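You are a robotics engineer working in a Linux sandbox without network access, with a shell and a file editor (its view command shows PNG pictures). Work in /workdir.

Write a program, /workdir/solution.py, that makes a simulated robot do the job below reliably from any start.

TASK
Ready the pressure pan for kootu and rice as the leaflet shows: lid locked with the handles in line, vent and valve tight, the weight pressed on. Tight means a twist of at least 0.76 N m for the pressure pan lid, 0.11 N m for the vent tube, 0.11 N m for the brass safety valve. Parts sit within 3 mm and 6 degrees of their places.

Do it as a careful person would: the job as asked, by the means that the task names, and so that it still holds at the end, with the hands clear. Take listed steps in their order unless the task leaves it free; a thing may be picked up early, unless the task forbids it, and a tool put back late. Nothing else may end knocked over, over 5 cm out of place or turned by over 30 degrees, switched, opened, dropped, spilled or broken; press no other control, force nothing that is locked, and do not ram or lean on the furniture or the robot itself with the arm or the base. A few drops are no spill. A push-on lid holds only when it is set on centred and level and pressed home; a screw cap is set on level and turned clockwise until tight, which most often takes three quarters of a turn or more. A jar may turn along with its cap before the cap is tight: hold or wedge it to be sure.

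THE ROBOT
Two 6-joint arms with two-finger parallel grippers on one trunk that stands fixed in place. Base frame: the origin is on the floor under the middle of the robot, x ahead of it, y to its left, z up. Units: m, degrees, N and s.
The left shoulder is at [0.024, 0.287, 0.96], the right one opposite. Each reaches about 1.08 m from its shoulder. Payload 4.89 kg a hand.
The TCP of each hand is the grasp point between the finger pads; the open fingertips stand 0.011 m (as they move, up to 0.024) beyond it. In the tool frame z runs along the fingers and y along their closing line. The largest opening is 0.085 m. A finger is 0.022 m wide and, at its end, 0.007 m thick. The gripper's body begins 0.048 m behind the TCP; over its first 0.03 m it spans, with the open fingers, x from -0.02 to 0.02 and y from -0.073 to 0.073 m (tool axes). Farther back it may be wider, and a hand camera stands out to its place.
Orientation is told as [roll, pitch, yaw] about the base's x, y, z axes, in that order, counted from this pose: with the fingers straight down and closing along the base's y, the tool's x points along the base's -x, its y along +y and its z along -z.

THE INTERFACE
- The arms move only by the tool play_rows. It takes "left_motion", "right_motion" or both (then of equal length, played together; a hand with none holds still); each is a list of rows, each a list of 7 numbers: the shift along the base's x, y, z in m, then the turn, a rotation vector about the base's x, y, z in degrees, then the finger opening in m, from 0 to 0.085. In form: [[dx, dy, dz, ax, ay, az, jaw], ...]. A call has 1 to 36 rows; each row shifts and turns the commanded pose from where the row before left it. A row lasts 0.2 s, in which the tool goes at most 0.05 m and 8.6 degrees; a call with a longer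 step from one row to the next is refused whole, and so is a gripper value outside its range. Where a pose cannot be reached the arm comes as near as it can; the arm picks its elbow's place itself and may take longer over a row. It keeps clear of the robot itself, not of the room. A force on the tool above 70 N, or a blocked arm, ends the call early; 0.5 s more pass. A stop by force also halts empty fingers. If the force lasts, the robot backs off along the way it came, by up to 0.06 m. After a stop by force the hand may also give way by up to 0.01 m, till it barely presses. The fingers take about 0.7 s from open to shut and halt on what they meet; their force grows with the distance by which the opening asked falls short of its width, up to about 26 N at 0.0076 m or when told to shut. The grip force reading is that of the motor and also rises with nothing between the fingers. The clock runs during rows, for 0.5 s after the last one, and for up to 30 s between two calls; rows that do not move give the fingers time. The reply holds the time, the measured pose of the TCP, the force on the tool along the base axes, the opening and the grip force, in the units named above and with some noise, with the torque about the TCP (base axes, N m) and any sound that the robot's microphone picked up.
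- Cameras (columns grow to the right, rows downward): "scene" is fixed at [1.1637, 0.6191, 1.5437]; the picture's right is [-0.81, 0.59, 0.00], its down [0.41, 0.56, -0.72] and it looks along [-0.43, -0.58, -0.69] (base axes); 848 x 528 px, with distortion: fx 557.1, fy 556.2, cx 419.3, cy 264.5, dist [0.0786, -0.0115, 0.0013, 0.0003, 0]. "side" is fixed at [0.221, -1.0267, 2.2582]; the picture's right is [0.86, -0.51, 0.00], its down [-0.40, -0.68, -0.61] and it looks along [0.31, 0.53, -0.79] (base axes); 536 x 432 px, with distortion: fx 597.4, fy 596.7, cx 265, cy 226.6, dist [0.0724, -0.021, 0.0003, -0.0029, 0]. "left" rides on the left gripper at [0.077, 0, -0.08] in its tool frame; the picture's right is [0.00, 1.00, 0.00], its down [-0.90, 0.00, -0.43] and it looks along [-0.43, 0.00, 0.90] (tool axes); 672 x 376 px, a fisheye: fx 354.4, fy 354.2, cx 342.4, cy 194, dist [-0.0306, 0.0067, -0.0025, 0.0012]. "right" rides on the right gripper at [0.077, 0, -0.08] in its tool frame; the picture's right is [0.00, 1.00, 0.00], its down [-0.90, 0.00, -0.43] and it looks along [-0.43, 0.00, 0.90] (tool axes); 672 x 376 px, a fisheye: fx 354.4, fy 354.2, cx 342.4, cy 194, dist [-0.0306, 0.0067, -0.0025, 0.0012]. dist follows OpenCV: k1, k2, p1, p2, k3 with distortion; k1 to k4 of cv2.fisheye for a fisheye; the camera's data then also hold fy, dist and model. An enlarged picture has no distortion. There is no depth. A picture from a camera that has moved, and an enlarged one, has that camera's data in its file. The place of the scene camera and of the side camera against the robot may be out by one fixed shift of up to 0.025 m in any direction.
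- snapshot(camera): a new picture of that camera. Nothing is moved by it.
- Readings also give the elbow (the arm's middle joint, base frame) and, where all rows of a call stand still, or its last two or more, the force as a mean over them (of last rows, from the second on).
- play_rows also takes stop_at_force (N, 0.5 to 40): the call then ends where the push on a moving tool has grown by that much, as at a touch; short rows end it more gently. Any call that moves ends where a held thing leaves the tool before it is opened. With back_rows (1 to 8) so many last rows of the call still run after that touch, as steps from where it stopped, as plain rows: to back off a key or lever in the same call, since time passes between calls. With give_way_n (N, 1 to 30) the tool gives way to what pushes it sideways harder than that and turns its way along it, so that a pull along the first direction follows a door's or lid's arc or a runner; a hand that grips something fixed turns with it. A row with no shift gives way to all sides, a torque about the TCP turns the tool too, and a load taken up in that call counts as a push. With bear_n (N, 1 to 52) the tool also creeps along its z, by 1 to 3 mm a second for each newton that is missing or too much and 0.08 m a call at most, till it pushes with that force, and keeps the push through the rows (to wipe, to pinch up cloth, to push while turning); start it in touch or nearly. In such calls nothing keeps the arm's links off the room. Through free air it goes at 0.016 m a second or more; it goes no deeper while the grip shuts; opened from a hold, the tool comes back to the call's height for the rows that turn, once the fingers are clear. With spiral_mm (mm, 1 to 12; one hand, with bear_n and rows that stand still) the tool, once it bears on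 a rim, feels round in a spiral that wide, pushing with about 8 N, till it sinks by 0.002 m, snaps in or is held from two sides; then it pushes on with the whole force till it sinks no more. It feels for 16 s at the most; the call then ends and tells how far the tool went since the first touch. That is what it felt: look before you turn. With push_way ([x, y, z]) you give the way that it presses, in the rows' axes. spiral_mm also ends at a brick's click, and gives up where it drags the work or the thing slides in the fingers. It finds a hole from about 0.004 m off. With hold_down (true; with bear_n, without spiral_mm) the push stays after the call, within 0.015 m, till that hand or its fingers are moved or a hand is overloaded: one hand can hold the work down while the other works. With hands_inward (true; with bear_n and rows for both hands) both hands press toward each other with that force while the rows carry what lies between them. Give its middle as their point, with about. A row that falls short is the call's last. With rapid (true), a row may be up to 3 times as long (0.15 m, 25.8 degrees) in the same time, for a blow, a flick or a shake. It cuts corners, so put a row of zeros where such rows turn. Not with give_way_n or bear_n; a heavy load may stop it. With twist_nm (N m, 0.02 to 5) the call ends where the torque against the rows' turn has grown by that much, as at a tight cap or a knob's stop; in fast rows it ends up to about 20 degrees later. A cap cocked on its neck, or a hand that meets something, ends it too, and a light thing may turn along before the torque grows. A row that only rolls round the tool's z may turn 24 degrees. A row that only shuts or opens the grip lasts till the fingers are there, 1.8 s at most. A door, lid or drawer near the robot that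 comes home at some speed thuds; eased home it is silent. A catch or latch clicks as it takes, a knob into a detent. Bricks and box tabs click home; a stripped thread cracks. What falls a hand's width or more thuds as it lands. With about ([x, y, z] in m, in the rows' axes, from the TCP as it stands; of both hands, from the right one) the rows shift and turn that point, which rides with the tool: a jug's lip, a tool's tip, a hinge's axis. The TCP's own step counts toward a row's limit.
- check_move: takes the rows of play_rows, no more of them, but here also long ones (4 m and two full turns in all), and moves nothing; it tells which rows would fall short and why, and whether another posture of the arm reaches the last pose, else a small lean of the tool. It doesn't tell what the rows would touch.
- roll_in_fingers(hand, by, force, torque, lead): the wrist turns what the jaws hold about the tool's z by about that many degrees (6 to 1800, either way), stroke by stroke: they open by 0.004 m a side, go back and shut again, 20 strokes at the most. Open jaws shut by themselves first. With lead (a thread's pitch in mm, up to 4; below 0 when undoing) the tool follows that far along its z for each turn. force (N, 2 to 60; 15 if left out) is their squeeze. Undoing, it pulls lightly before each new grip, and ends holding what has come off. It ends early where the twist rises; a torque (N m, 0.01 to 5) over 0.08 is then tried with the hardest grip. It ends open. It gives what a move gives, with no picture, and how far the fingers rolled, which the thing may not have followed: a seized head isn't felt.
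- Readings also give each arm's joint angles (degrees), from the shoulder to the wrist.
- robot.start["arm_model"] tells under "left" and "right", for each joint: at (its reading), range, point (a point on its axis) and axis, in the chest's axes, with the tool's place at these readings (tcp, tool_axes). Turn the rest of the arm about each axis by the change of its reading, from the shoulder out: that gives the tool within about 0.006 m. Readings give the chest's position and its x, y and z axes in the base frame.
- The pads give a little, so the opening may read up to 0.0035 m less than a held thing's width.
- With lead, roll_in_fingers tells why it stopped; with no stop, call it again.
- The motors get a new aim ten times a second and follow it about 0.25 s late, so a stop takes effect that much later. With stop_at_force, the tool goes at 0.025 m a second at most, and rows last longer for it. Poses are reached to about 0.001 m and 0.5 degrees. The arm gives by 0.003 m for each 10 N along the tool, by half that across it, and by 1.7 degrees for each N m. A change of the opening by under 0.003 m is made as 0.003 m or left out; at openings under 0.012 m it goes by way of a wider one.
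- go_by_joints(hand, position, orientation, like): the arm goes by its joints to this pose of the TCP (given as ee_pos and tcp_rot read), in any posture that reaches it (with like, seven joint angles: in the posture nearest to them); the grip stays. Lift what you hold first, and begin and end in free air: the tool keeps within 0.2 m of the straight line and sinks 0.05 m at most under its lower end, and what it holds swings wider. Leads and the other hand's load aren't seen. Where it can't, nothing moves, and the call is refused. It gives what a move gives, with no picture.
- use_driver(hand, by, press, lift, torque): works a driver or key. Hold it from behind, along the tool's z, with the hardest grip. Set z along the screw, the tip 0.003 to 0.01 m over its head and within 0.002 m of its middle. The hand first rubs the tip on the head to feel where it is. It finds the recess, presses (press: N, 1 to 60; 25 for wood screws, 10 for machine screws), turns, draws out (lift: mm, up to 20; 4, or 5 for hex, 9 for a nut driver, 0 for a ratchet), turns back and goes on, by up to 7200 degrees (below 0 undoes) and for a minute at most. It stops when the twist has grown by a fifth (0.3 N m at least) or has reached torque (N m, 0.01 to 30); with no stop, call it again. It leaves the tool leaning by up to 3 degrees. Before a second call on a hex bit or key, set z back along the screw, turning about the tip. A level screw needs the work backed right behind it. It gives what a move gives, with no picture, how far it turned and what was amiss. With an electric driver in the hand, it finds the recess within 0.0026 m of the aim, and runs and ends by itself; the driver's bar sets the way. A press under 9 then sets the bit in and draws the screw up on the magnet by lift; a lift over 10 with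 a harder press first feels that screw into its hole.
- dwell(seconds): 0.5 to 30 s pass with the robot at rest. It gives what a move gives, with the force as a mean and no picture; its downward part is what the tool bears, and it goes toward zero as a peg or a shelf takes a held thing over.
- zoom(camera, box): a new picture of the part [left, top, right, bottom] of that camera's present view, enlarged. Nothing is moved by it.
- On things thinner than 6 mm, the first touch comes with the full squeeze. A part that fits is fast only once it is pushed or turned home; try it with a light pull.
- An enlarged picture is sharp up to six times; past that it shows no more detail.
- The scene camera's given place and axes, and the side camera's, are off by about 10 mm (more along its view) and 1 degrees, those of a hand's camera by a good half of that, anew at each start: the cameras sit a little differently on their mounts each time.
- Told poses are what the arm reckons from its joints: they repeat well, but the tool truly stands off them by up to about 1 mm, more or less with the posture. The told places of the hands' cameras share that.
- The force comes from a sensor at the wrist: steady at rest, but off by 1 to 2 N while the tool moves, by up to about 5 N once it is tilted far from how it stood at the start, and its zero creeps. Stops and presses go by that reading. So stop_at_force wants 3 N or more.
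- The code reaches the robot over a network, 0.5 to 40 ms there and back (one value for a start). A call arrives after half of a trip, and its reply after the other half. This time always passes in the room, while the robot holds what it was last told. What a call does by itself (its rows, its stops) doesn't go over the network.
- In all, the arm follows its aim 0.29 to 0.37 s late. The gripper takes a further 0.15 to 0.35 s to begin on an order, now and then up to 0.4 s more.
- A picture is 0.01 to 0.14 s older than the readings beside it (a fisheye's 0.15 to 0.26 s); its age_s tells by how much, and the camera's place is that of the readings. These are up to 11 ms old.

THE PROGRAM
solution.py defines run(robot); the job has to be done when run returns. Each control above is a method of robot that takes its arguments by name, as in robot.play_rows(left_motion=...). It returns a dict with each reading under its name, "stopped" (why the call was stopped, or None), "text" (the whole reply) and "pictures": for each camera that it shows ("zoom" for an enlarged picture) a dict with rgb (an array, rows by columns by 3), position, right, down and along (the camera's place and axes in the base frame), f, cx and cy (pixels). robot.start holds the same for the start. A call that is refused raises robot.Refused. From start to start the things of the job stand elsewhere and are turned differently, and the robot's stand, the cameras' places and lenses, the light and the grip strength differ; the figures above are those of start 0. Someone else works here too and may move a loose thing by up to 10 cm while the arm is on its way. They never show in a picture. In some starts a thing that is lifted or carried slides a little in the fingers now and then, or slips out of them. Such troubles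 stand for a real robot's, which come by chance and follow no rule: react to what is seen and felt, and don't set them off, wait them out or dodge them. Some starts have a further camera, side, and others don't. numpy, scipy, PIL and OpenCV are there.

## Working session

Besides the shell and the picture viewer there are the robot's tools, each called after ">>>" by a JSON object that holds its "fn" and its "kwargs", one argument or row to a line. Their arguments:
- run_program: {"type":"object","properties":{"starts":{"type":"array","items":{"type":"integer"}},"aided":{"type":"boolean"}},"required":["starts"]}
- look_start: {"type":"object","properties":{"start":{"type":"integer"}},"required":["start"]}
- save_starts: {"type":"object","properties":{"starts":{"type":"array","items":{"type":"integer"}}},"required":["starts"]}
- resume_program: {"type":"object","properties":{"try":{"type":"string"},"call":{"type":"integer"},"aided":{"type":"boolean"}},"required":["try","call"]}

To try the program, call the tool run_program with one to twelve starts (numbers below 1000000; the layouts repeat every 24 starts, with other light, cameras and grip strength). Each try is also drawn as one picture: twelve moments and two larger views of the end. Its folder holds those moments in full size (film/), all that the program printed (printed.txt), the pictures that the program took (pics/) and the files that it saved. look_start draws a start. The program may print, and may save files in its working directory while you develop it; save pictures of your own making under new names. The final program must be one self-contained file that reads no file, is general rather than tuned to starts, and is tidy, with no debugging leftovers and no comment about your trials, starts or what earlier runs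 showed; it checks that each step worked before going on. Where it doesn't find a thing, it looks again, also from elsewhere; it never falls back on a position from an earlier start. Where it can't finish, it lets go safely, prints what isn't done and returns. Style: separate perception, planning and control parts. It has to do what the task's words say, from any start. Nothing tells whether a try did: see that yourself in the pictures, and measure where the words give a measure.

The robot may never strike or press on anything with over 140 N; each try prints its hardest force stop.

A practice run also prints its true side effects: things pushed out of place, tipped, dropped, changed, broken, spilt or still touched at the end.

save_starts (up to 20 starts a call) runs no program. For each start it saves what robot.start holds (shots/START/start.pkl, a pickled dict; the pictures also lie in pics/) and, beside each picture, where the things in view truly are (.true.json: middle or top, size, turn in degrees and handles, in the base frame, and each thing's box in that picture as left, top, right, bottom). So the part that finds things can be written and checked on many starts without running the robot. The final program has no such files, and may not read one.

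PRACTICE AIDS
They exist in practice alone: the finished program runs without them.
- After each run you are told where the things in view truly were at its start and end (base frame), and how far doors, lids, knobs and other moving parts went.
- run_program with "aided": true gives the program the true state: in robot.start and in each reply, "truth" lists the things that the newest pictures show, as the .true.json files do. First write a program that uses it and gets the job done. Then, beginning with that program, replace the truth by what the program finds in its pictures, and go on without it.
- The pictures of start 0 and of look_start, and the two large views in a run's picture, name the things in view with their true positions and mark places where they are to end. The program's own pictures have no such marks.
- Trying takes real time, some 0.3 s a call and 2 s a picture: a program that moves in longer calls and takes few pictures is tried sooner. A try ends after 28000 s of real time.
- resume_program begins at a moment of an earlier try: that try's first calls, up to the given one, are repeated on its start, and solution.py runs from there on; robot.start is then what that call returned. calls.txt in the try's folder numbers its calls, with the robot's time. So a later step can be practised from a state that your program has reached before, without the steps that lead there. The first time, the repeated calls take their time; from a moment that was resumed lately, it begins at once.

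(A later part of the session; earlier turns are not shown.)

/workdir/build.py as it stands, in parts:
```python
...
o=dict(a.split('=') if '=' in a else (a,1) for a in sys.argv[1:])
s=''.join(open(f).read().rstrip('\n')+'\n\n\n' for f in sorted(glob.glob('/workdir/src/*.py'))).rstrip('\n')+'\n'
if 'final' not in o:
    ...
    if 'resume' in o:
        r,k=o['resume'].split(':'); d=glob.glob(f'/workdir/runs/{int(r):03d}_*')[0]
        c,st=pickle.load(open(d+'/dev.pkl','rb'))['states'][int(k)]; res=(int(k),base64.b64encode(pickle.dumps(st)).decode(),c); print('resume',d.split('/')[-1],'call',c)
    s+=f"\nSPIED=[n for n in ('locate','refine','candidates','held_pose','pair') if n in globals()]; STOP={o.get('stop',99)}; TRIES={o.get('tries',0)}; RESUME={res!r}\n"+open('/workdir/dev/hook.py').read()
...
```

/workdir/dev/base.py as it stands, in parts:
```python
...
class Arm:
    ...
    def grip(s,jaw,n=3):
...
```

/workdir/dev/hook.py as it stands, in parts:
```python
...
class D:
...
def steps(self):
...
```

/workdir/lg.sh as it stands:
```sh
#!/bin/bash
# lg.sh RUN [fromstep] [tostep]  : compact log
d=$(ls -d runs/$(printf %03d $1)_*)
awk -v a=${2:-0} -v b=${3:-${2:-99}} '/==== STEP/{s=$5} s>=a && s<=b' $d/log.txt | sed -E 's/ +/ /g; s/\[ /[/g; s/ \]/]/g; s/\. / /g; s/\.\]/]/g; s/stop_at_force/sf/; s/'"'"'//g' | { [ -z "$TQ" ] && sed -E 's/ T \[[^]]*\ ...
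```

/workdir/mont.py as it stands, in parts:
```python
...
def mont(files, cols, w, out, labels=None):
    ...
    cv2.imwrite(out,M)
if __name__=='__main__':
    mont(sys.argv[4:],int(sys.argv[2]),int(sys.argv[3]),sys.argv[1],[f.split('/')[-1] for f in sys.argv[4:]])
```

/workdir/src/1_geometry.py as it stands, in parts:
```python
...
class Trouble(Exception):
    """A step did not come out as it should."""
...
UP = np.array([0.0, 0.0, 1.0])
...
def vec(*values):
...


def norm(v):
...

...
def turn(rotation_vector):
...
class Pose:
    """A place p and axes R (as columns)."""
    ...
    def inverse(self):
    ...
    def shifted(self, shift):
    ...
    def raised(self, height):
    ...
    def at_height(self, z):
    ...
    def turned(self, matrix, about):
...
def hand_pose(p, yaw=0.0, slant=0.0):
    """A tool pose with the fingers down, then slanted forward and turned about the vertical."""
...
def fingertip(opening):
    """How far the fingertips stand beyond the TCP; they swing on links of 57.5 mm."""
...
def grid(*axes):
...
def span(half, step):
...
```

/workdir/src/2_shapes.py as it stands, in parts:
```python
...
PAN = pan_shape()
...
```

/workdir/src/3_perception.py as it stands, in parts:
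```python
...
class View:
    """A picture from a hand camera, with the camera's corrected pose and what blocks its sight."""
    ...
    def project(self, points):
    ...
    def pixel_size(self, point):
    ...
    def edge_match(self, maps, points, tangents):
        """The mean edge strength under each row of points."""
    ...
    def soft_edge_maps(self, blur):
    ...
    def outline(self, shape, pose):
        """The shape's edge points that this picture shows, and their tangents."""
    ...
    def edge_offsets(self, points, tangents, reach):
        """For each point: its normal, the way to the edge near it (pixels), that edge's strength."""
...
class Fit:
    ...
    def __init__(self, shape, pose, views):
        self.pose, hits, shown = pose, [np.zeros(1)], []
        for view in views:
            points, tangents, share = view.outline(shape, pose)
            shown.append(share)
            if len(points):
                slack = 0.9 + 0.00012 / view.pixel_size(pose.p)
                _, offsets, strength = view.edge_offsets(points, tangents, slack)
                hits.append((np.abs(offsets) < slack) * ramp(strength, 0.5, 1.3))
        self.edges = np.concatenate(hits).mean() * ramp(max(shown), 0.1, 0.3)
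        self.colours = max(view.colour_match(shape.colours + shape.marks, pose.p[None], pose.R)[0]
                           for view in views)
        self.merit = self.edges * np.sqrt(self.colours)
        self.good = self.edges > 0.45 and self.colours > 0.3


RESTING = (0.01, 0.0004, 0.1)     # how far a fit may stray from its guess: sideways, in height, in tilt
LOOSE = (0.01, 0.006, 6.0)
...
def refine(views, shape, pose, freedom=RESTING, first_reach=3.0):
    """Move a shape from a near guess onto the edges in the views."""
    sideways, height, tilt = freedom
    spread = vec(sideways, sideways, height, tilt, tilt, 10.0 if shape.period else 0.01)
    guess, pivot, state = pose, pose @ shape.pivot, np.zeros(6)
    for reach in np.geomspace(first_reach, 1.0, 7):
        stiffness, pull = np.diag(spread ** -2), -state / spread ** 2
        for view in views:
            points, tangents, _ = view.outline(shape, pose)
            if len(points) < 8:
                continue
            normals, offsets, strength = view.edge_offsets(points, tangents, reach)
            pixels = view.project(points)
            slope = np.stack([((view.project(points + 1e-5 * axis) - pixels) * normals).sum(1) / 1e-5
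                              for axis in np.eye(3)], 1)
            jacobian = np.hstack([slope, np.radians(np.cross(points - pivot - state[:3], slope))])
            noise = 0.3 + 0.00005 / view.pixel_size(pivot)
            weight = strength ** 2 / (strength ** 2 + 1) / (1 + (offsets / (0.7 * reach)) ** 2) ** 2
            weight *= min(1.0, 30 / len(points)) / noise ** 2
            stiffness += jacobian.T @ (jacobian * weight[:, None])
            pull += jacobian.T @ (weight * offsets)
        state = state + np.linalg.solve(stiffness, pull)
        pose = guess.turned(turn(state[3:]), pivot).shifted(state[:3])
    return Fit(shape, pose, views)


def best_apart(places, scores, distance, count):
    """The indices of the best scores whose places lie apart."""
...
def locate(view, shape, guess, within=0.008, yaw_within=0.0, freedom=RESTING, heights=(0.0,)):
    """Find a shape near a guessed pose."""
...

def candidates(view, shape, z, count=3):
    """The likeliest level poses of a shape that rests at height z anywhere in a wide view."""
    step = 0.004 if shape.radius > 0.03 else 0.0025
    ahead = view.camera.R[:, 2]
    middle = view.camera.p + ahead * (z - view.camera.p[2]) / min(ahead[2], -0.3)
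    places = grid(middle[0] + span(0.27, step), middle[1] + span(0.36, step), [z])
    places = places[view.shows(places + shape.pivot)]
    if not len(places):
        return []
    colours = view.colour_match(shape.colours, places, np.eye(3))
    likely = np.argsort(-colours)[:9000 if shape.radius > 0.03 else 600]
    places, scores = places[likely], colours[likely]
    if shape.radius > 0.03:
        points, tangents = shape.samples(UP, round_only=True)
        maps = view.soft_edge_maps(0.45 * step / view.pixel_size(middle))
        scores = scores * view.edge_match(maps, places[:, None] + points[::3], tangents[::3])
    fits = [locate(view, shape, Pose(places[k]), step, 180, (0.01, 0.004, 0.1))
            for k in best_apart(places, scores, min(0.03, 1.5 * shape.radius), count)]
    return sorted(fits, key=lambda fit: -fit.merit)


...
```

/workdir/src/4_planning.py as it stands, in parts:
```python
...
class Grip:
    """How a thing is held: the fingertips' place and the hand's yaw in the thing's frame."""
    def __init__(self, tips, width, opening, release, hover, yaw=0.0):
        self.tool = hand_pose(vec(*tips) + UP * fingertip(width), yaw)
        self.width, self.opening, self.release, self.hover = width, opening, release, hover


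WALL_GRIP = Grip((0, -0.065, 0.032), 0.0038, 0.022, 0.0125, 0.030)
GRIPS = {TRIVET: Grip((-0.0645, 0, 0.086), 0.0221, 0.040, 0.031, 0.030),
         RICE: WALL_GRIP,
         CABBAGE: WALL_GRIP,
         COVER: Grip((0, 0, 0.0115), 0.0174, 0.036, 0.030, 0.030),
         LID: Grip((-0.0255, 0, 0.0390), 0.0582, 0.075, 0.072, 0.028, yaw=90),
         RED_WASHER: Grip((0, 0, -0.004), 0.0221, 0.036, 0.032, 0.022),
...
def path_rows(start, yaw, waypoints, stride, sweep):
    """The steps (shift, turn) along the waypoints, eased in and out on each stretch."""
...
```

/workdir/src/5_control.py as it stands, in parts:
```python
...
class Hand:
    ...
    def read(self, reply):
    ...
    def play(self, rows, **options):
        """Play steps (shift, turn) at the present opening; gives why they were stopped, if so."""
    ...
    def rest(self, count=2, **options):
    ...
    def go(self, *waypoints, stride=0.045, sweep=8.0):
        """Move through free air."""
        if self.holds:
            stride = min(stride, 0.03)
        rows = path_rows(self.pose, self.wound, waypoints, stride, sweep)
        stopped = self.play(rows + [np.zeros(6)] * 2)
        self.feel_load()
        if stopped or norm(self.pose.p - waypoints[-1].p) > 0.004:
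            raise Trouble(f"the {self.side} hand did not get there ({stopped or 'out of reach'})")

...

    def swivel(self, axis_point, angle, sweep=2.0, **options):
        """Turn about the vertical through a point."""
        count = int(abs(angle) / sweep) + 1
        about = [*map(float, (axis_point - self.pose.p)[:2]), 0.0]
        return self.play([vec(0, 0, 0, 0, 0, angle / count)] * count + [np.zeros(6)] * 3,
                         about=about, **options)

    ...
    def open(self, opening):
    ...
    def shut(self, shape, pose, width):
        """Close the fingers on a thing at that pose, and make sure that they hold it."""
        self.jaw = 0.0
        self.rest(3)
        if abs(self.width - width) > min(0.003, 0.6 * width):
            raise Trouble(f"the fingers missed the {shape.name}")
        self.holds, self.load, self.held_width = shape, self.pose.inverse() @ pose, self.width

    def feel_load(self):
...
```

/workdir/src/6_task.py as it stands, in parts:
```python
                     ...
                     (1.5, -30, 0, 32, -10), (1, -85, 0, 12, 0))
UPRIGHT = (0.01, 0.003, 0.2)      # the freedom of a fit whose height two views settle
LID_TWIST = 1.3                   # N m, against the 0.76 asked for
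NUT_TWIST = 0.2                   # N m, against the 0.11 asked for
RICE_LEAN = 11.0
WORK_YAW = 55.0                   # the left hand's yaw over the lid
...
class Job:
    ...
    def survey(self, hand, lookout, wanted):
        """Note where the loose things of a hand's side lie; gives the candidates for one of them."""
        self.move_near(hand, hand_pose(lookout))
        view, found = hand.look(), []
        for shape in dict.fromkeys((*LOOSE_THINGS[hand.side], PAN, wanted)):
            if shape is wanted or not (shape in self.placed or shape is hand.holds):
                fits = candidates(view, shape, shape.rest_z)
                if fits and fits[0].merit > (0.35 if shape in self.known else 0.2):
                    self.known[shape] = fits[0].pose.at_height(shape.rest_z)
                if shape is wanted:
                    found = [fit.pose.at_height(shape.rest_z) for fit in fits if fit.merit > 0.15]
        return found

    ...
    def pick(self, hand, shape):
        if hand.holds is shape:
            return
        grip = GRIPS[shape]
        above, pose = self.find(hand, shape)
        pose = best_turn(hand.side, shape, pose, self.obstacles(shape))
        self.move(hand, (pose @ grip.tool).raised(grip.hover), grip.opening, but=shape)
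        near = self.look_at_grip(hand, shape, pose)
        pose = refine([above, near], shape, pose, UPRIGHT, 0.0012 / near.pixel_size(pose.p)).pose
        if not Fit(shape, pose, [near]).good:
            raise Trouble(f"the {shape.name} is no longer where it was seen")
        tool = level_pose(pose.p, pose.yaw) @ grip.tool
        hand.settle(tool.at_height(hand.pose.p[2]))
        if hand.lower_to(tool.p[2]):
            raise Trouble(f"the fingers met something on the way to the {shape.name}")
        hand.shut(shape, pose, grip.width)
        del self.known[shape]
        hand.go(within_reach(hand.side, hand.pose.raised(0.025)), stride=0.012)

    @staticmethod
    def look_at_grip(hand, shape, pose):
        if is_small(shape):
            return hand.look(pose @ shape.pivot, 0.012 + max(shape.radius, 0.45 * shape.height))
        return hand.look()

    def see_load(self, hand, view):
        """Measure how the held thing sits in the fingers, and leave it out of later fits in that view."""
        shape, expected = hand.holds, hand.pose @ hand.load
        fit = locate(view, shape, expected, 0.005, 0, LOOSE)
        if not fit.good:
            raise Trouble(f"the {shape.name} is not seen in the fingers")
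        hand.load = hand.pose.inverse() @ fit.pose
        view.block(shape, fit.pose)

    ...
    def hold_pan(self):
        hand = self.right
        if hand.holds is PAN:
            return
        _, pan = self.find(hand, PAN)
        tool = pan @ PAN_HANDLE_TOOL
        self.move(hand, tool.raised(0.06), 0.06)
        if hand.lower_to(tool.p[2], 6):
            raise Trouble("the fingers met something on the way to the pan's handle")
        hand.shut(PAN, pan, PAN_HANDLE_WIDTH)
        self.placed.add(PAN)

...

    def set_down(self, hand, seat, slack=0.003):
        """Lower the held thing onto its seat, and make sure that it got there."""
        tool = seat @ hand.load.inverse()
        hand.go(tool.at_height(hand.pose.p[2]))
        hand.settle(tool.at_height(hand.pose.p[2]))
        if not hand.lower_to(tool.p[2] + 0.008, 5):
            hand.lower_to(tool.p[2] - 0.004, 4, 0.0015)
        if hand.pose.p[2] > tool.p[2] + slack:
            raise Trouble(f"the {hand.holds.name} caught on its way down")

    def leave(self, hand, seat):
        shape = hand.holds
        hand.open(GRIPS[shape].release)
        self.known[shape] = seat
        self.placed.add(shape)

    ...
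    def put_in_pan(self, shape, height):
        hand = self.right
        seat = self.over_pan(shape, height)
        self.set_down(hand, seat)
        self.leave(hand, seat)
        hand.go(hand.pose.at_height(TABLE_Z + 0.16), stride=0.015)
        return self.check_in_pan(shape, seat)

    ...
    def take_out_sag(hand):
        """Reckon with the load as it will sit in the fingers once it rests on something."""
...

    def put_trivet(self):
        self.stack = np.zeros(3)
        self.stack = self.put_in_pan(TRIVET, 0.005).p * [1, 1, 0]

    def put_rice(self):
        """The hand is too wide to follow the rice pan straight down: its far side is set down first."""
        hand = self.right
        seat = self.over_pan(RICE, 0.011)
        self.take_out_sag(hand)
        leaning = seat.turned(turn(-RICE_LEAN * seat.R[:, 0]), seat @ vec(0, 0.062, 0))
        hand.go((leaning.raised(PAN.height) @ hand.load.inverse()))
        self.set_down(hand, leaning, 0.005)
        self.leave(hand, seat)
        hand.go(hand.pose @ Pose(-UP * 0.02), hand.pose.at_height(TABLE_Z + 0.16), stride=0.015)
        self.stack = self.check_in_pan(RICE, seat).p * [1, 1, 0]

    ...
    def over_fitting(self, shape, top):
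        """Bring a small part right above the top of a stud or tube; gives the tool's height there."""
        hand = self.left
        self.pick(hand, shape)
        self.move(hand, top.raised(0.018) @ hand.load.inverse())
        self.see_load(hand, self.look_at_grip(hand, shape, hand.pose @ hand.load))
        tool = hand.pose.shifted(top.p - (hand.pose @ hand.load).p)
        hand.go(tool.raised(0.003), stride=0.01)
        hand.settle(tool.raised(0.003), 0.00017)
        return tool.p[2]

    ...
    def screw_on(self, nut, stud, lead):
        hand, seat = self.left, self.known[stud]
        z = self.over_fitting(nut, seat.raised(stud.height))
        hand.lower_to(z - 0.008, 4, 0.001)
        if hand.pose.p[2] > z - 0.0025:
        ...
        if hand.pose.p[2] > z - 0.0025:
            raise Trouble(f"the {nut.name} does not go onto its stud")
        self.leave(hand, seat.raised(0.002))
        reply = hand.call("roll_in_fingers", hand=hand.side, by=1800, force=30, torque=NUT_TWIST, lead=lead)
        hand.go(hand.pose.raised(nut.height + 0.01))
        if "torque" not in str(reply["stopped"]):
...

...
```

```bash
cd /workdir && cat > dev/off.py <<'E'
"""offline tools: from off import *; F=load(run); views(F[i]); overlay(...)"""
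import pickle,glob,sys,time
sys.path.insert(0,'/workdir')
from mont import mont
exec(''.join(open(f).read() for f in sorted(glob.glob('/workdir/src/[1234]_*.py'))))
np.set_printoptions(precision=2,suppress=True,linewidth=200)
def rundir(r): return glob.glob(f'/workdir/runs/{int(r):03d}_*')[0]
def load(r):
    d=rundir(r); F=pickle.load(open(d+'/dev.pkl','rb'))['fits']
    for i,f in enumerate(F):
        f['dir']=d; f['id']=f'{int(r)}#{i}'
        for k in ('guess','pose','truth'): f[k]=f[k] and Pose(*f[k])
    return F
def shape_of(f): return globals()[f['shape']]
def views(f):
    out=[]
    for v in f['views']:
        pic=dict(v['pic']); pic['rgb']=cv2.imread(f"{f['dir']}/pics/{pic['file']}.png")[:,:,::-1].copy()
        w=View(pic,Pose([0,0,0]),Pose(*v['tool']),v['opening']); w.camera=Pose(*v['camera'])
        w.blocked=np.unpackbits(v['blocked'])[:w.blocked.size].reshape(w.blocked.shape); out.append(w)
    return out
def overlay(v,shape,pose,scale=2,crop=True,gamma=0.75):
    im=cv2.resize(v.picture['rgb'][:,:,::-1],None,fx=scale,fy=scale,interpolation=cv2.INTER_CUBIC)
    im=(255*(im/255.)**gamma).astype(np.uint8)
    P,T,_=v.outline(shape,pose)
    if not len(P): return im
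    slack=0.9+0.00012/v.pixel_size(pose.p); _,o,s=v.edge_offsets(P,T,slack); uv=(v.project(P)+.5)*scale-.5
    for q,ok in zip(uv,(abs(o)<slack)&(s>0.9)): cv2.circle(im,tuple(int(round(x*4)) for x in q),6,(0,255,0) if ok else (0,0,255),-1,cv2.LINE_AA,2)
    if crop:
        c=(uv.max(0)+uv.min(0))/2; h=(uv.max(0)-uv.min(0)).max()/2*1.15+10
        im=im[max(0,int(c[1]-h)):int(c[1]+h),max(0,int(c[0]-h)):int(c[0]+h)]
    return im
if __name__=='__main__':
    cols,w=int(sys.argv[1]),int(sys.argv[2]); ims=[];L=[]
    for a in sys.argv[3:]:
        r,ids=a.split(':'); F=load(r)
        for i in ids.split(','):
            f=F[int(i)]
            for v in views(f)[-2:]: ims.append(overlay(v,shape_of(f),f['pose'])); L.append(f"{f['id']} {f['shape']} {f['e']:.2f}")
    mont(ims,cols,w,'/workdir/tmp/a.png',L)
E
sed -i "s#\$d/log.txt |#\$d/log.txt | { [ -z \"\$ALL\" ] \&\& grep -v -e candidates -e 'go<move' || cat; } |#" lg.sh
ls runs/013_start4/pics | head -8; ./lg.sh 13 3 5 | grep '#'; python3 dev/off.py 3 620 13:2,5,41,42,43
```

```text
066_zoom.json
066_zoom.png
067_left.json
067_left.png
068_right.json
068_right.png
070_zoom.json
070_zoom.png
[54 117s] #0 locate RICE 003_zoom [713.4 -521.9 744.8] y-0.0 t0.0 e0.90 c0.93 dg [-10.9 0.4 0.8] err [0.4 0.1 0.8] 0.0 0.4s
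[56 120s] #1 refine RICE 004_right [713.3 -522 744.9] y-0.0 t0.4 e0.74 c0.93 dg [-0.1 -0.1 0.1] err [0.3 0 0.9] -0.0 0.1s
[61 130s] #2 locate RICE 005_right [733.5 -91.2 868.5] y-1.6 t2.4 e0.75 c0.93 dg [-1.4 -6.6 0.4] err [-1.5 -4.2 4.5] 0.0 0.2s
[61 130s] #3 locate PAN 005_right [735.1 -85.8 741.3] y178.4 t0.1 e0.87 c0.47 dg [-0 -0.1 -0.6] err [-0.5 -0.7 1.3] -0.6 0.2s
[72 151s] #4 locate PAN 006_zoom [735 -85.6 741.6] y178.2 t0.1 e0.91 c0.49 dg [-0.1 0.2 0.3] err [-0.5 -0.5 1.6] -0.8 0.5s
[72 151s] #5 locate RICE 006_zoom [736.1 -79.2 752.1] y-1.6 t0.5 e0.77 c0.91 dg [1.1 6.7 -0.2] err [0.1 -0.2 0.1] 0.0 0.1s
[74 155s] #6 locate CABBAGE 007_zoom [898.9 -343.7 744.6] y0.0 t0.0 e0.85 c0.83 dg [-3.8 1.6 0.6] err [-0.1 0.3 0.6] 0.0 0.4s
[76 158s] #7 refine CABBAGE 008_right [899.1 -343.9 744.4] y0.0 t0.2 e0.77 c0.81 dg [0.1 -0.2 -0.2] err [0.1 0.1 0.4] 0.0 0.1s
[81 168s] #8 locate CABBAGE 009_right [735.7 -82.9 866.8] y-1.7 t1.5 e0.82 c0.74 dg [0.1 -3.9 -0.7] err [-0.3 -1.9 1.8] -0.0 0.2s
[81 168s] #9 locate PAN 009_right [735.4 -86 740.9] y178.0 t0.1 e0.87 c0.47 dg [0.3 -0.4 -0.7] err [-0.2 -0.8 0.9] -1.0 0.2s
[88 181s] #10 locate PAN 010_zoom [735.4 -85.3 741.6] y178.2 t0.1 e0.76 c0.49 dg [0 0.7 0.7] err [-0.2 -0.2 1.6] -0.8 0.5s
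[88 181s] #11 locate CABBAGE 010_zoom [737.1 -78.4 791.7] y-2.0 t0.5 e0.90 c0.79 dg [0.7 1.1 -0.2] err [0.1 -0.4 0.7] -0.0 0.1s
[90 186s] #12 locate COVER 011_zoom [887.3 -524.2 743.7] y0.0 t0.0 e0.85 c0.92 dg [-9.5 0.7 -0.3] err [1.3 -0.2 -0.3] -0.0 0.4s
[92 189s] #13 refine COVER 012_right [887.1 -524.2 743.9] y-0.0 t0.1 e0.79 c0.92 dg [-0.2 0 0.1] err [1.1 -0.2 -0.1] 0.0 0.1s
[97 200s] #14 locate COVER 013_right [736.1 -78.2 867.8] y-1.6 t1.0 e0.76 c0.91 dg [-0.6 -0 -0.1] err [0.1 -0.2 -0.2] -0.0 0.2s
[97 200s] #15 locate PAN 013_right [735.3 -85.2 740.8] y178.2 t0.1 e0.94 c0.48 dg [-0.1 0.1 -0.8] err [-0.3 -0.1 0.8] -0.8 0.2s
[107 215s] #16 locate PAN 014_zoom [735.3 -85.4 741.4] y178.3 t0.1 e0.73 c0.49 dg [0 -0.2 0.5] err [-0.3 -0.3 1.4] -0.7 0.6s
[107 215s] #17 locate COVER 014_zoom [738.1 -78.8 829.4] y-1.8 t0.5 e0.86 c0.92 dg [1.1 -0.4 -1.4] err [1.1 0.2 -0.6] -0.0 0.1s[ WARN:0@1.174] global loadsave.cpp:275 findDecoder imread_('/workdir/runs/013_start4/pics/005_right.png'): can't open/read file: check file path/integrity
Traceback (most recent call last):
  File "/workdir/dev/off.py", line 39, in <module>
    for v in views(f)[-2:]: ims.append(overlay(v,shape_of(f),f['pose'])); L.append(f"{f['id']} {f['shape']} {f['e']:.2f}")
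             ~~~~~^^^
  File "/workdir/dev/off.py", line 18, in views
    pic=dict(v['pic']); pic['rgb']=cv2.imread(f"{f['dir']}/pics/{pic['file']}.png")[:,:,::-1].copy()
                                   ~~~~~~~~~~~~~~~~~~~~~~~~~~~~~~~~~~~~~~~~~~~~~~~~^^^^^^^^^^
TypeError: 'NoneType' object is not subscriptable
```

View /workdir/tmp/a.png

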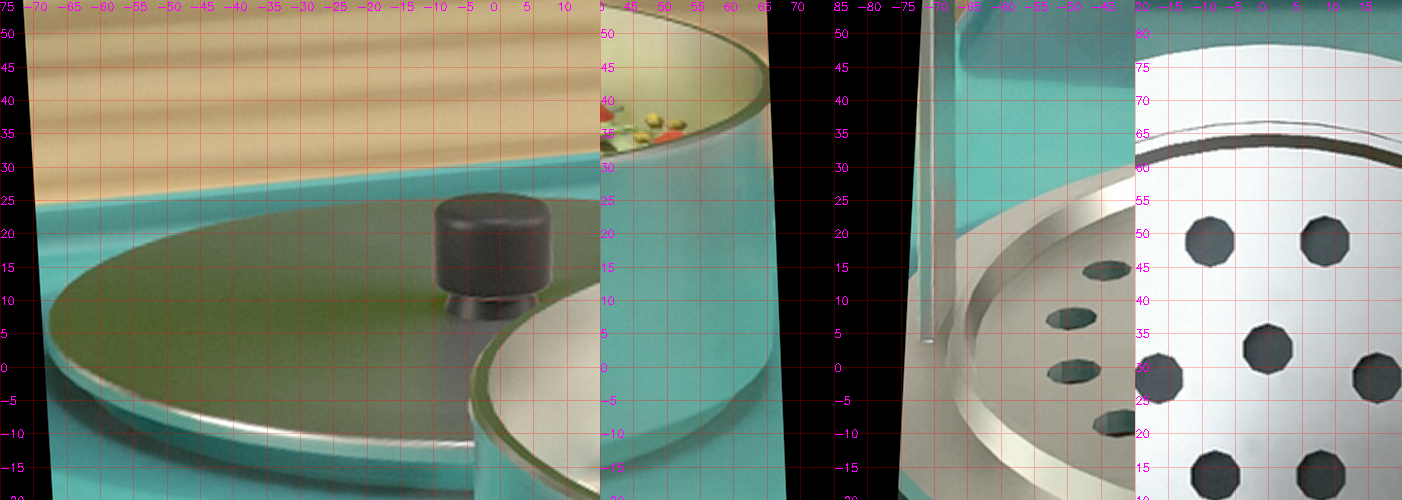

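```bash
cd /workdir && python3 - <<'E'
p='dev/off.py'; s=open(p).read()
s=s.replace('''cv2.imread(f"{f['dir']}/pics/{pic['file']}.png")''','''cv2.imread(picfile(f['dir'],pic))''')
s=s.replace("def views(f):",'''import json
_J={}
def picfile(d,pic):
    key=lambda c: np.r_[np.array(c['position'])*1000,np.array(c['right'])*100,c['f'],c['cx'],c['cy']]
    if d not in _J:
        fs=sorted(x for x in glob.glob(d+'/pics/*.json') if 'true' not in x); _J[d]=(fs,np.array([key(json.load(open(x))) for x in fs]))
    fs,K=_J[d]; e=norm(K-key(pic)); ok=[x[:-4]+'png' for x,q in zip(fs,e) if q<e.min()+1e-6]
    return ([x for x in ok if pic.get('file','?') in x] or ok)[-1]
def views(f):''')
open(p,'w').write(s)
E
ls runs/013_start4/pics | wc -l; python3 dev/off.py 3 620 13:2,5,41,42,43
```

```text
82
```

View /workdir/tmp/a.png

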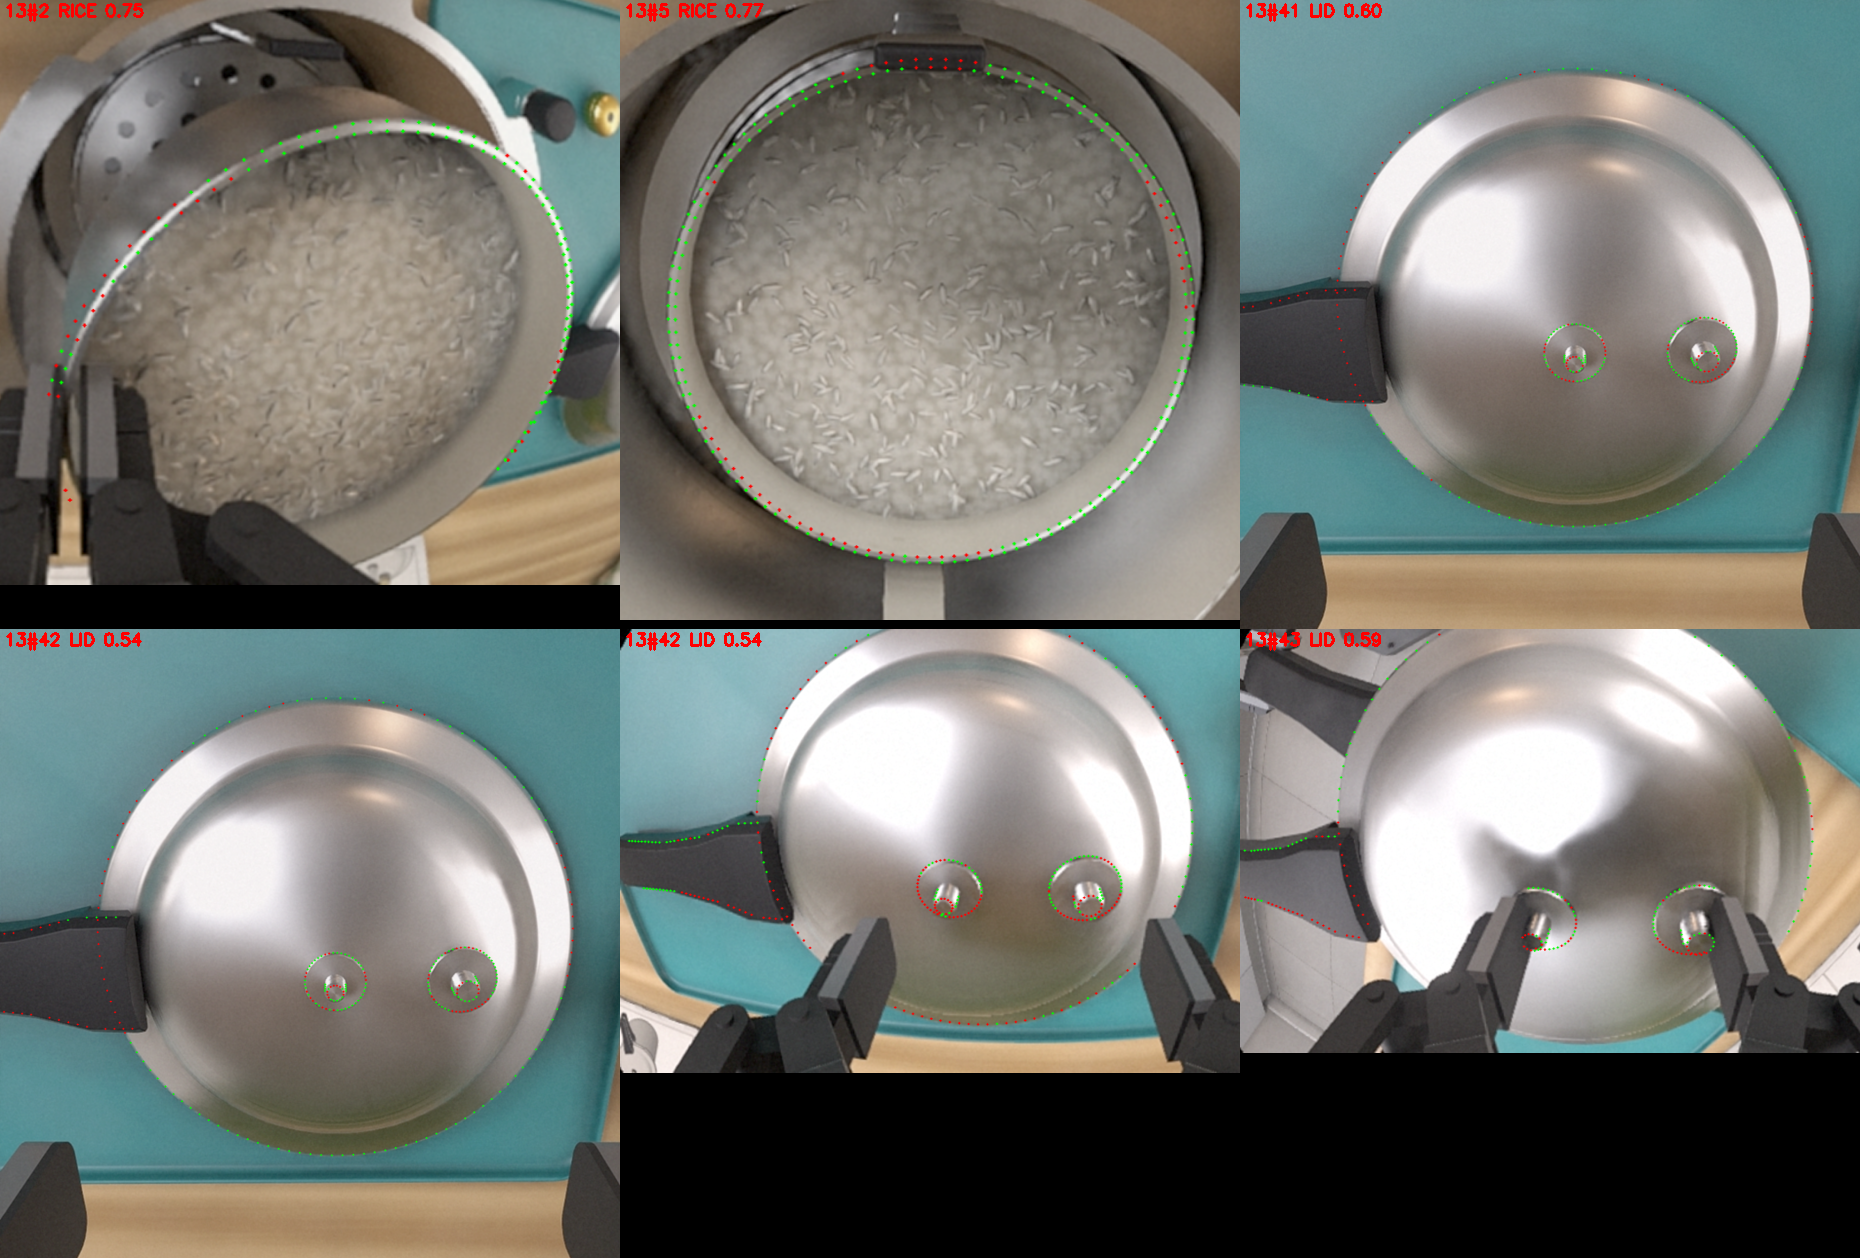

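```bash
cd /workdir && python3 - <<'E'
def sub(p,a,b,new):
    s=open(p).read(); i=s.index(a); j=s.index(b,i) if b else len(s); open(p,'w').write(s[:i]+new+s[j:])
def rep(p,a,b):
    s=open(p).read(); assert a in s,a; open(p,'w').write(s.replace(a,b))
open('dev/ed.py','w').write('''def sub(p,a,b,new):
    s=open(p).read(); i=s.index(a); j=s.index(b,i+1) if b else len(s); open(p,'w').write(s[:i]+new+s[j:])
def rep(p,a,b):
    s=open(p).read(); assert a in s,a; open(p,'w').write(s.replace(a,b))
G,S,P,PL,C,T=['/workdir/src/'+x+'.py' for x in ('1_geometry','2_shapes','3_perception','4_planning','5_control','6_task')]
H='/workdir/dev/hook.py'
''')
exec(open('dev/ed.py').read())
sub(P,'RESTING = (','    for reach in np.geomspace','''# How far a fit may stray from its guess: shifts along x, y, z and turns about them
RESTING = (0.01, 0.01, 0.0003, 0.1, 0.1, 10)
UPRIGHT = (0.01, 0.01, 0.003, 0.2, 0.2, 10)
LOOSE = (0.01, 0.01, 0.006, 6, 6, 10)
ASKEW = (0.02, 0.02, 0.012, 1, 1, 10)         # while the camera's place on its mount is not known
HELD = (0.005, 0.0003, 0.003, 1.5, 6, 1)      # in the tool's axes


def refine(views, shape, pose, freedom=RESTING, first_reach=3.0, frame=None):
    """Move a shape from a near guess onto the edges in the views."""
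    frame = frame or Pose(pose @ shape.pivot)
    spread = vec(*freedom[:5], freedom[5] if shape.period else 0.01)
    guess, pivot, state = frame.inverse() @ pose, frame.p, np.zeros(6)
''')
rep(P,'for axis in np.eye(3)], 1)\n            jacobian = np.hstack([slope, np.radians(np.cross(points - pivot - state[:3], slope))])',
 'for axis in frame.R.T], 1)\n            levers = frame.inverse() @ points - state[:3]\n            jacobian = np.hstack([slope, np.radians(np.cross(levers, slope))])')
rep(P,'pose = guess.turned(turn(state[3:]), pivot).shifted(state[:3])','pose = frame @ Pose(state[:3], turn(state[3:])) @ guess')
rep(P,'step, 180, (0.01, 0.004, 0.1))','step, 180, UPRIGHT)')
rep(P,'def candidates(','''def held_pose(view, shape, guess, pinch):
    """Find a held thing, which may have slid along the pads or swung about the pinched spot."""
    pixel = view.pixel_size(pinch.p)
    maps = view.soft_edge_maps(0.0004 / pixel)
    slides = grid(span(0.009, 0.00075), [0], span(0.009, 0.0015))
    tried, scores = [], []
    for swung in span(24, 6 if shape.height + shape.radius < 0.03 else 1.5):
        pose = guess.turned(turn(swung * pinch.R[:, 1]), pinch.p)
        points, tangents, _ = view.outline(shape, pose)
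        if len(points) >= 8:
            every = len(points) // 110 + 1
            shifts = slides @ pinch.R.T
            scores.append(view.edge_match(maps, points[::every] + shifts[:, None], tangents[::every]))
            tried += [pose.shifted(shift) for shift in shifts]
    starts = [guess]
    if tried:
        places = np.array([np.r_[pose.p, 0.02 * pose.R[:, 2]] for pose in tried])
        starts += [tried[k] for k in best_apart(places, np.concatenate(scores), 0.003, 4)]
    fits = [refine([view], shape, pose, HELD, max(2.5, 0.0007 / pixel), pinch) for pose in starts]
    return max(fits, key=lambda fit: fit.merit - 8 * norm(fit.pose.p - guess.p))


def candidates(''')
rep(T,'UPRIGHT = (0.01, 0.003, 0.2)      # the freedom of a fit whose height two views settle\n','')
sub(C,'        rows = path_rows(self.pose, self.wound, waypoints, stride, sweep)','    def swivel','''        for way in (waypoints, waypoints[-1:]):
            stopped = self.play(path_rows(self.pose, self.wound, way, stride, sweep) + [np.zeros(6)] * 2)
            self.feel_load()
            if stopped or norm(self.pose.p - way[-1].p) < 0.002:
                break
        if stopped or norm(self.pose.p - waypoints[-1].p) > 0.004:
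            raise Trouble(f"the {self.side} hand did not get there ({stopped or 'out of reach'})")

    def settle(self, pose):
        """Come down onto a place again till the level miss is slight; the arm ignores tiny steps."""
        for _ in range(4):
            miss = (pose.p - self.pose.p) * [1, 1, 0]
            if norm(miss) < 0.0003:
                break
            up, down = np.r_[0.8 * miss + UP * 0.003, 0, 0, 0], vec(0, 0, -0.001, 0, 0, 0)
            self.play([up, down, down, down, np.zeros(6)])

    def feel(self, shift, force=4.0, stride=0.005, first=()):
        """Shift slowly; tells whether something was met on the way."""
        count = int(norm(shift) / stride) + 1
        stopped = self.play([*first] + [np.r_[shift / count, 0, 0, 0]] * count, stop_at_force=force)
        self.feel_load()
        return stopped is not None

    def lower_to(self, place, force=4.0, stride=0.005):
        """Sink slowly to a height or to a pose right below; tells whether something was met."""
        if not isinstance(place, Pose):
            return self.feel(UP * (place - self.pose.p[2]), force, stride)
        shift = place.p - self.pose.p
        return self.feel(UP * shift[2], force, stride, [np.r_[shift[:2], 0, 0, 0, 0]])

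''')
rep(C,'''        self.holds, self.load, self.held_width = shape, self.pose.inverse() @ pose, self.width''','''        self.holds, self.load, self.held_width = shape, self.pose.inverse() @ pose, self.width''')
rep(PL,'''        self.tool = hand_pose(vec(*tips) + UP * fingertip(width), yaw)
''','''        self.tool = hand_pose(vec(*tips) + UP * fingertip(width), yaw)
        self.pinch = Pose(UP * (fingertip(width) - 0.006))      # in the tool's axes
''')
rep(PL,'WALL_GRIP = Grip((0, -0.065, 0.032)','WALL_GRIP = Grip((0, -0.0645, 0.0315)')
rep(T,'''        hand.settle(tool.at_height(hand.pose.p[2]))
        if hand.lower_to(tool.p[2]):
            raise Trouble(f"the fingers met something on the way to the {shape.name}")
        hand.shut(shape, pose, grip.width)
''','''        if hand.lower_to(tool):
            raise Trouble(f"the fingers met something on the way to the {shape.name}")
        hand.shut(shape, pose, grip.width)
        hand.load.p[1] = grip.tool.inverse().p[1]       # the closing fingers centre it
''')
rep(T,'fit = locate(view, shape, expected, 0.005, 0, LOOSE)','fit = held_pose(view, shape, expected, hand.pose @ GRIPS[shape].pinch)')
sub(T,'    def set_down(','    def leave(','''    def set_down(self, hand, seat, slack=0.003):
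        """Lower the held thing onto its seat, and make sure that it got there."""
        tool = seat @ hand.load.inverse()
        hand.go(tool.at_height(hand.pose.p[2]))
        if not hand.lower_to(tool.raised(0.009), 5):
            hand.lower_to(tool.raised(-0.002), 4, 0.0015)
        if hand.pose.p[2] > tool.p[2] + slack:
            raise Trouble(f"the {hand.holds.name} caught on its way down")

''')
sub(T,'    @staticmethod\n    def take_out_sag','    def put_trivet','')
sub(T,'        self.take_out_sag(hand)','        self.leave(hand, seat)','''        aim = seat @ Pose([0, -0.0015, 0])
        leaning = aim.turned(turn(-RICE_LEAN * aim.R[:, 0]), aim @ vec(0, 0.062, 0))
        tool = leaning @ hand.load.inverse()
        hand.go(tool.raised(PAN.height))
        if not hand.lower_to(tool.raised(0.009), 5):
            hand.lower_to(tool, 3, 0.0015)
        hand.rest(4)
''')
rep(T,'RICE_LEAN = 11.0','RICE_LEAN = 12.0')
rep(T,"hand.settle(tool.raised(0.003), 0.00017)","hand.settle(tool)")
rep(T,"if hand.lower_to(tool.p[2], 6):","if hand.lower_to(tool, 6):")
rep(T,"if hand.lower_to(tool.p[2]):","if hand.lower_to(tool):")
rep(T,'''            if shape is wanted or not (shape in self.placed or shape is hand.holds):''','''            if shape is wanted or not (shape in self.known or shape is hand.holds):''')
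rep(T,'''        self.leave(hand, seat.raised(0.002))
''','''        self.leave(hand, seat.raised(0.002))
        hand.settle(seat)
''')
E
./build.py resume=11:3 tries=1
```

```text
resume 011_start4 call 50
```

>>> {"fn": "resume_program", "kwargs": {
  "try": "011_start4",
  "call": 50,
  "aided": true
}}

```text
start 4: the program crashed; ended at 391 s after 137 calls; force stops 0; side effects: small cooker is still touched; vent tube is still touched; picture: runs/014_start4/film.png
truly, at the start (base frame, m): pressure pan middle [0.808, -0.113, 0.796], turned 180.0 degrees; lifting trivet middle [0.726, -0.324, 0.794], turned -91.0 degrees; rice pan middle [0.713, -0.522, 0.766], turned -91.0 degrees; cabbage pan middle [0.899, -0.344, 0.766], turned -91.0 degrees; flat pan cover middle [0.886, -0.524, 0.755], turned -91.0 degrees; red washer middle [0.69, 0.351, 0.754], turned -90.0 degrees; black washer middle [0.69, 0.211, 0.754], turned -90.0 degrees; pressure pan lid middle [0.85, 0.211, 0.769], turned -90.0 degrees; vent tube middle [0.69, 0.281, 0.765], turned -90.0 degrees; brass safety valve middle [0.69, 0.141, 0.752], turned -90.0 degrees; small whistle weight middle [0.689, 0.071, 0.767], turned -90.0 degrees; teal tray middle [0.8, 0.21, 0.748], turned -90.0 degrees
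truly, at the end (base frame, m): pressure pan middle [0.668, -0.086, 0.796], turned 178.0 degrees; lifting trivet middle [0.735, -0.088, 0.795], turned 178.0 degrees; rice pan middle [0.735, -0.088, 0.774], turned -93.0 degrees; cabbage pan middle [0.734, -0.089, 0.813], turned -94.0 degrees; flat pan cover middle [0.734, -0.09, 0.841], turned -94.0 degrees; red washer middle [0.734, -0.088, 0.884], turned -35.0 degrees; black washer middle [0.69, 0.211, 0.754], turned -90.0 degrees; pressure pan lid middle [0.671, -0.087, 0.87], turned 179.0 degrees; vent tube middle [0.735, -0.087, 0.974], turned -35.0 degrees; brass safety valve middle [0.69, 0.141, 0.752], turned -90.0 degrees; small whistle weight middle [0.689, 0.071, 0.767], turned -90.0 degrees; teal tray middle [0.8, 0.21, 0.748], turned -90.0 degrees; leaflet middle [1.11, -0.106, 0.873], turned -92.0 degrees; teal tray middle [0.803, -0.423, 0.746], turned -91.0 degrees
Traceback (most recent call last):
  File "solution.py", line 1480, in run
    pickle.dump(dict(fits=D.fits, states=D.states), open('dev.pkl', 'wb')); open('log.txt', 'w').write('\n'.join(D.lines) + '\n')
    ~~~~~~~~~~~^^^^^^^^^^^^^^^^^^^^^^^^^^^^^^^^^^^^^^^^^^^^^^^^^^^^^^^^^^^
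_pickle.PicklingError: Can't pickle <class '<run_path>.Pose'>: import of module '<run_path>' failed
```

```bash
cd /workdir; ./lg.sh 14 3 | tail -10 | cut -c1-220; ./lg.sh 14 4 8 | grep held_; TQ=1 ./lg.sh 14 9 99 | cut -c1-260
```

```text
awk: fatal: cannot open file `runs/014_start4/log.txt' for reading: No such file or directory
awk: fatal: cannot open file `runs/014_start4/log.txt' for reading: No such file or directory
awk: fatal: cannot open file `runs/014_start4/log.txt' for reading: No such file or directory
```

```bash
cd /workdir && python3 - <<'E'
exec(open('dev/ed.py').read())
rep(H," args=a,"," args=[x for x in a if not isinstance(x, Pose)],")
rep(H,"""pickle.dump(dict(fits=D.fits, states=D.states), open('dev.pkl', 'wb')); open('log.txt', 'w').write('\\n'.join(D.lines) + '\\n')""","""open('log.txt', 'w').write('\\n'.join(D.lines) + '\\n'); pickle.dump(dict(fits=D.fits, states=D.states), open('dev.pkl', 'wb'))""")
E
python3 mont.py tmp/a.png 4 470 $(ls runs/014*/pics/*.png | tail -11)
```

```text
(no output)
```

View /workdir/tmp/a.png

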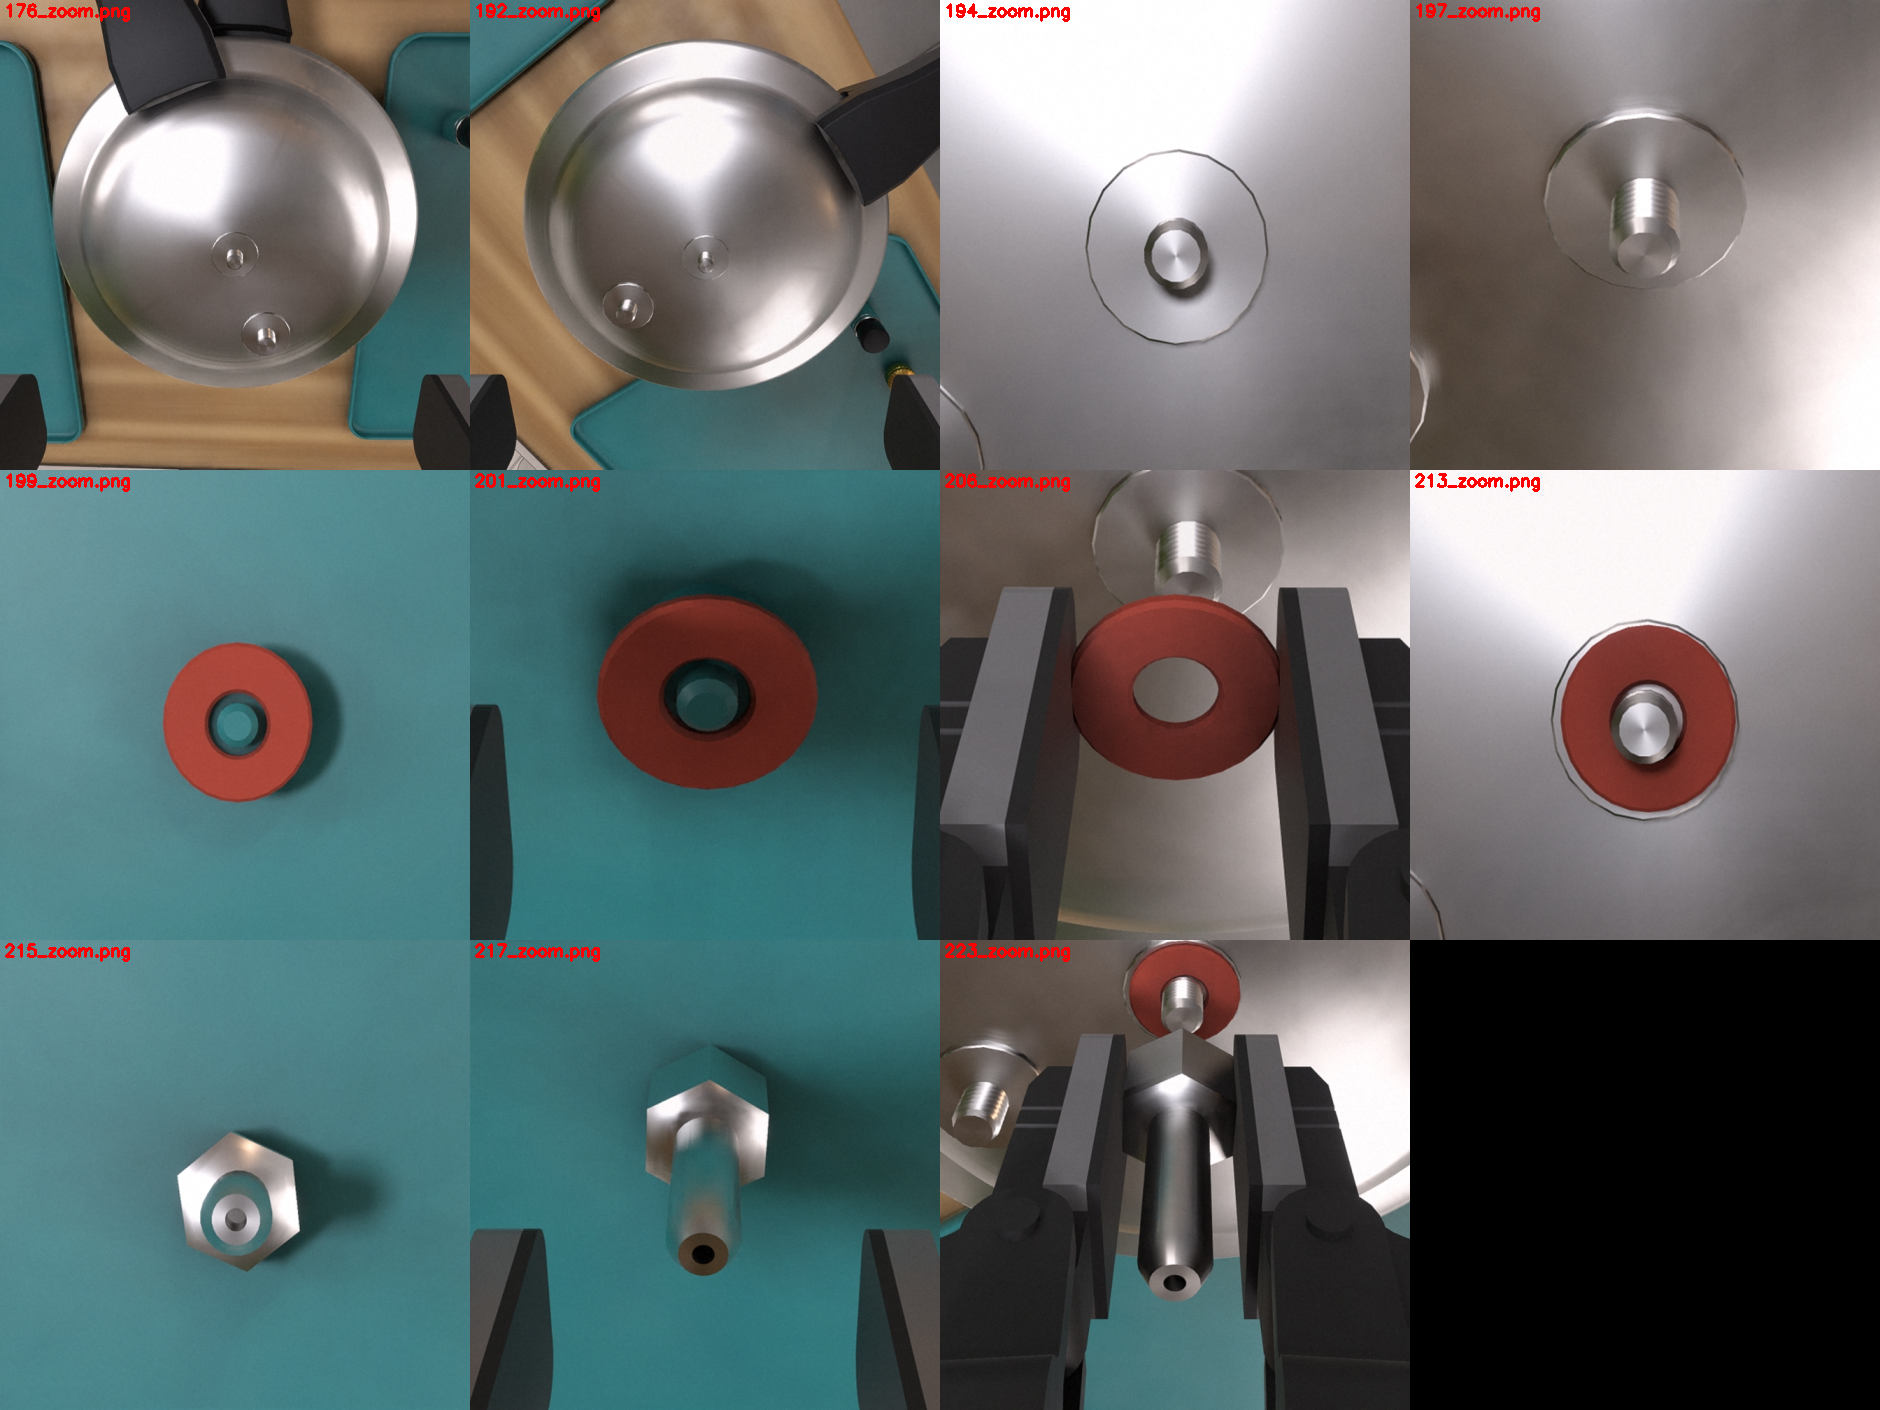

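```bash
cd /workdir && python3 - <<'E'
exec(open('dev/ed.py').read())
rep(P,"self.good = self.edges > 0.45 and self.colours > 0.3","self.good = self.edges > 0.25 and self.colours > 0.02")
rep(P,"fit.merit - 8 * norm(fit.pose.p - guess.p)","fit.edges - 8 * norm(fit.pose.p - guess.p)")
E
./build.py tries=1
```

```text
(no output)
```

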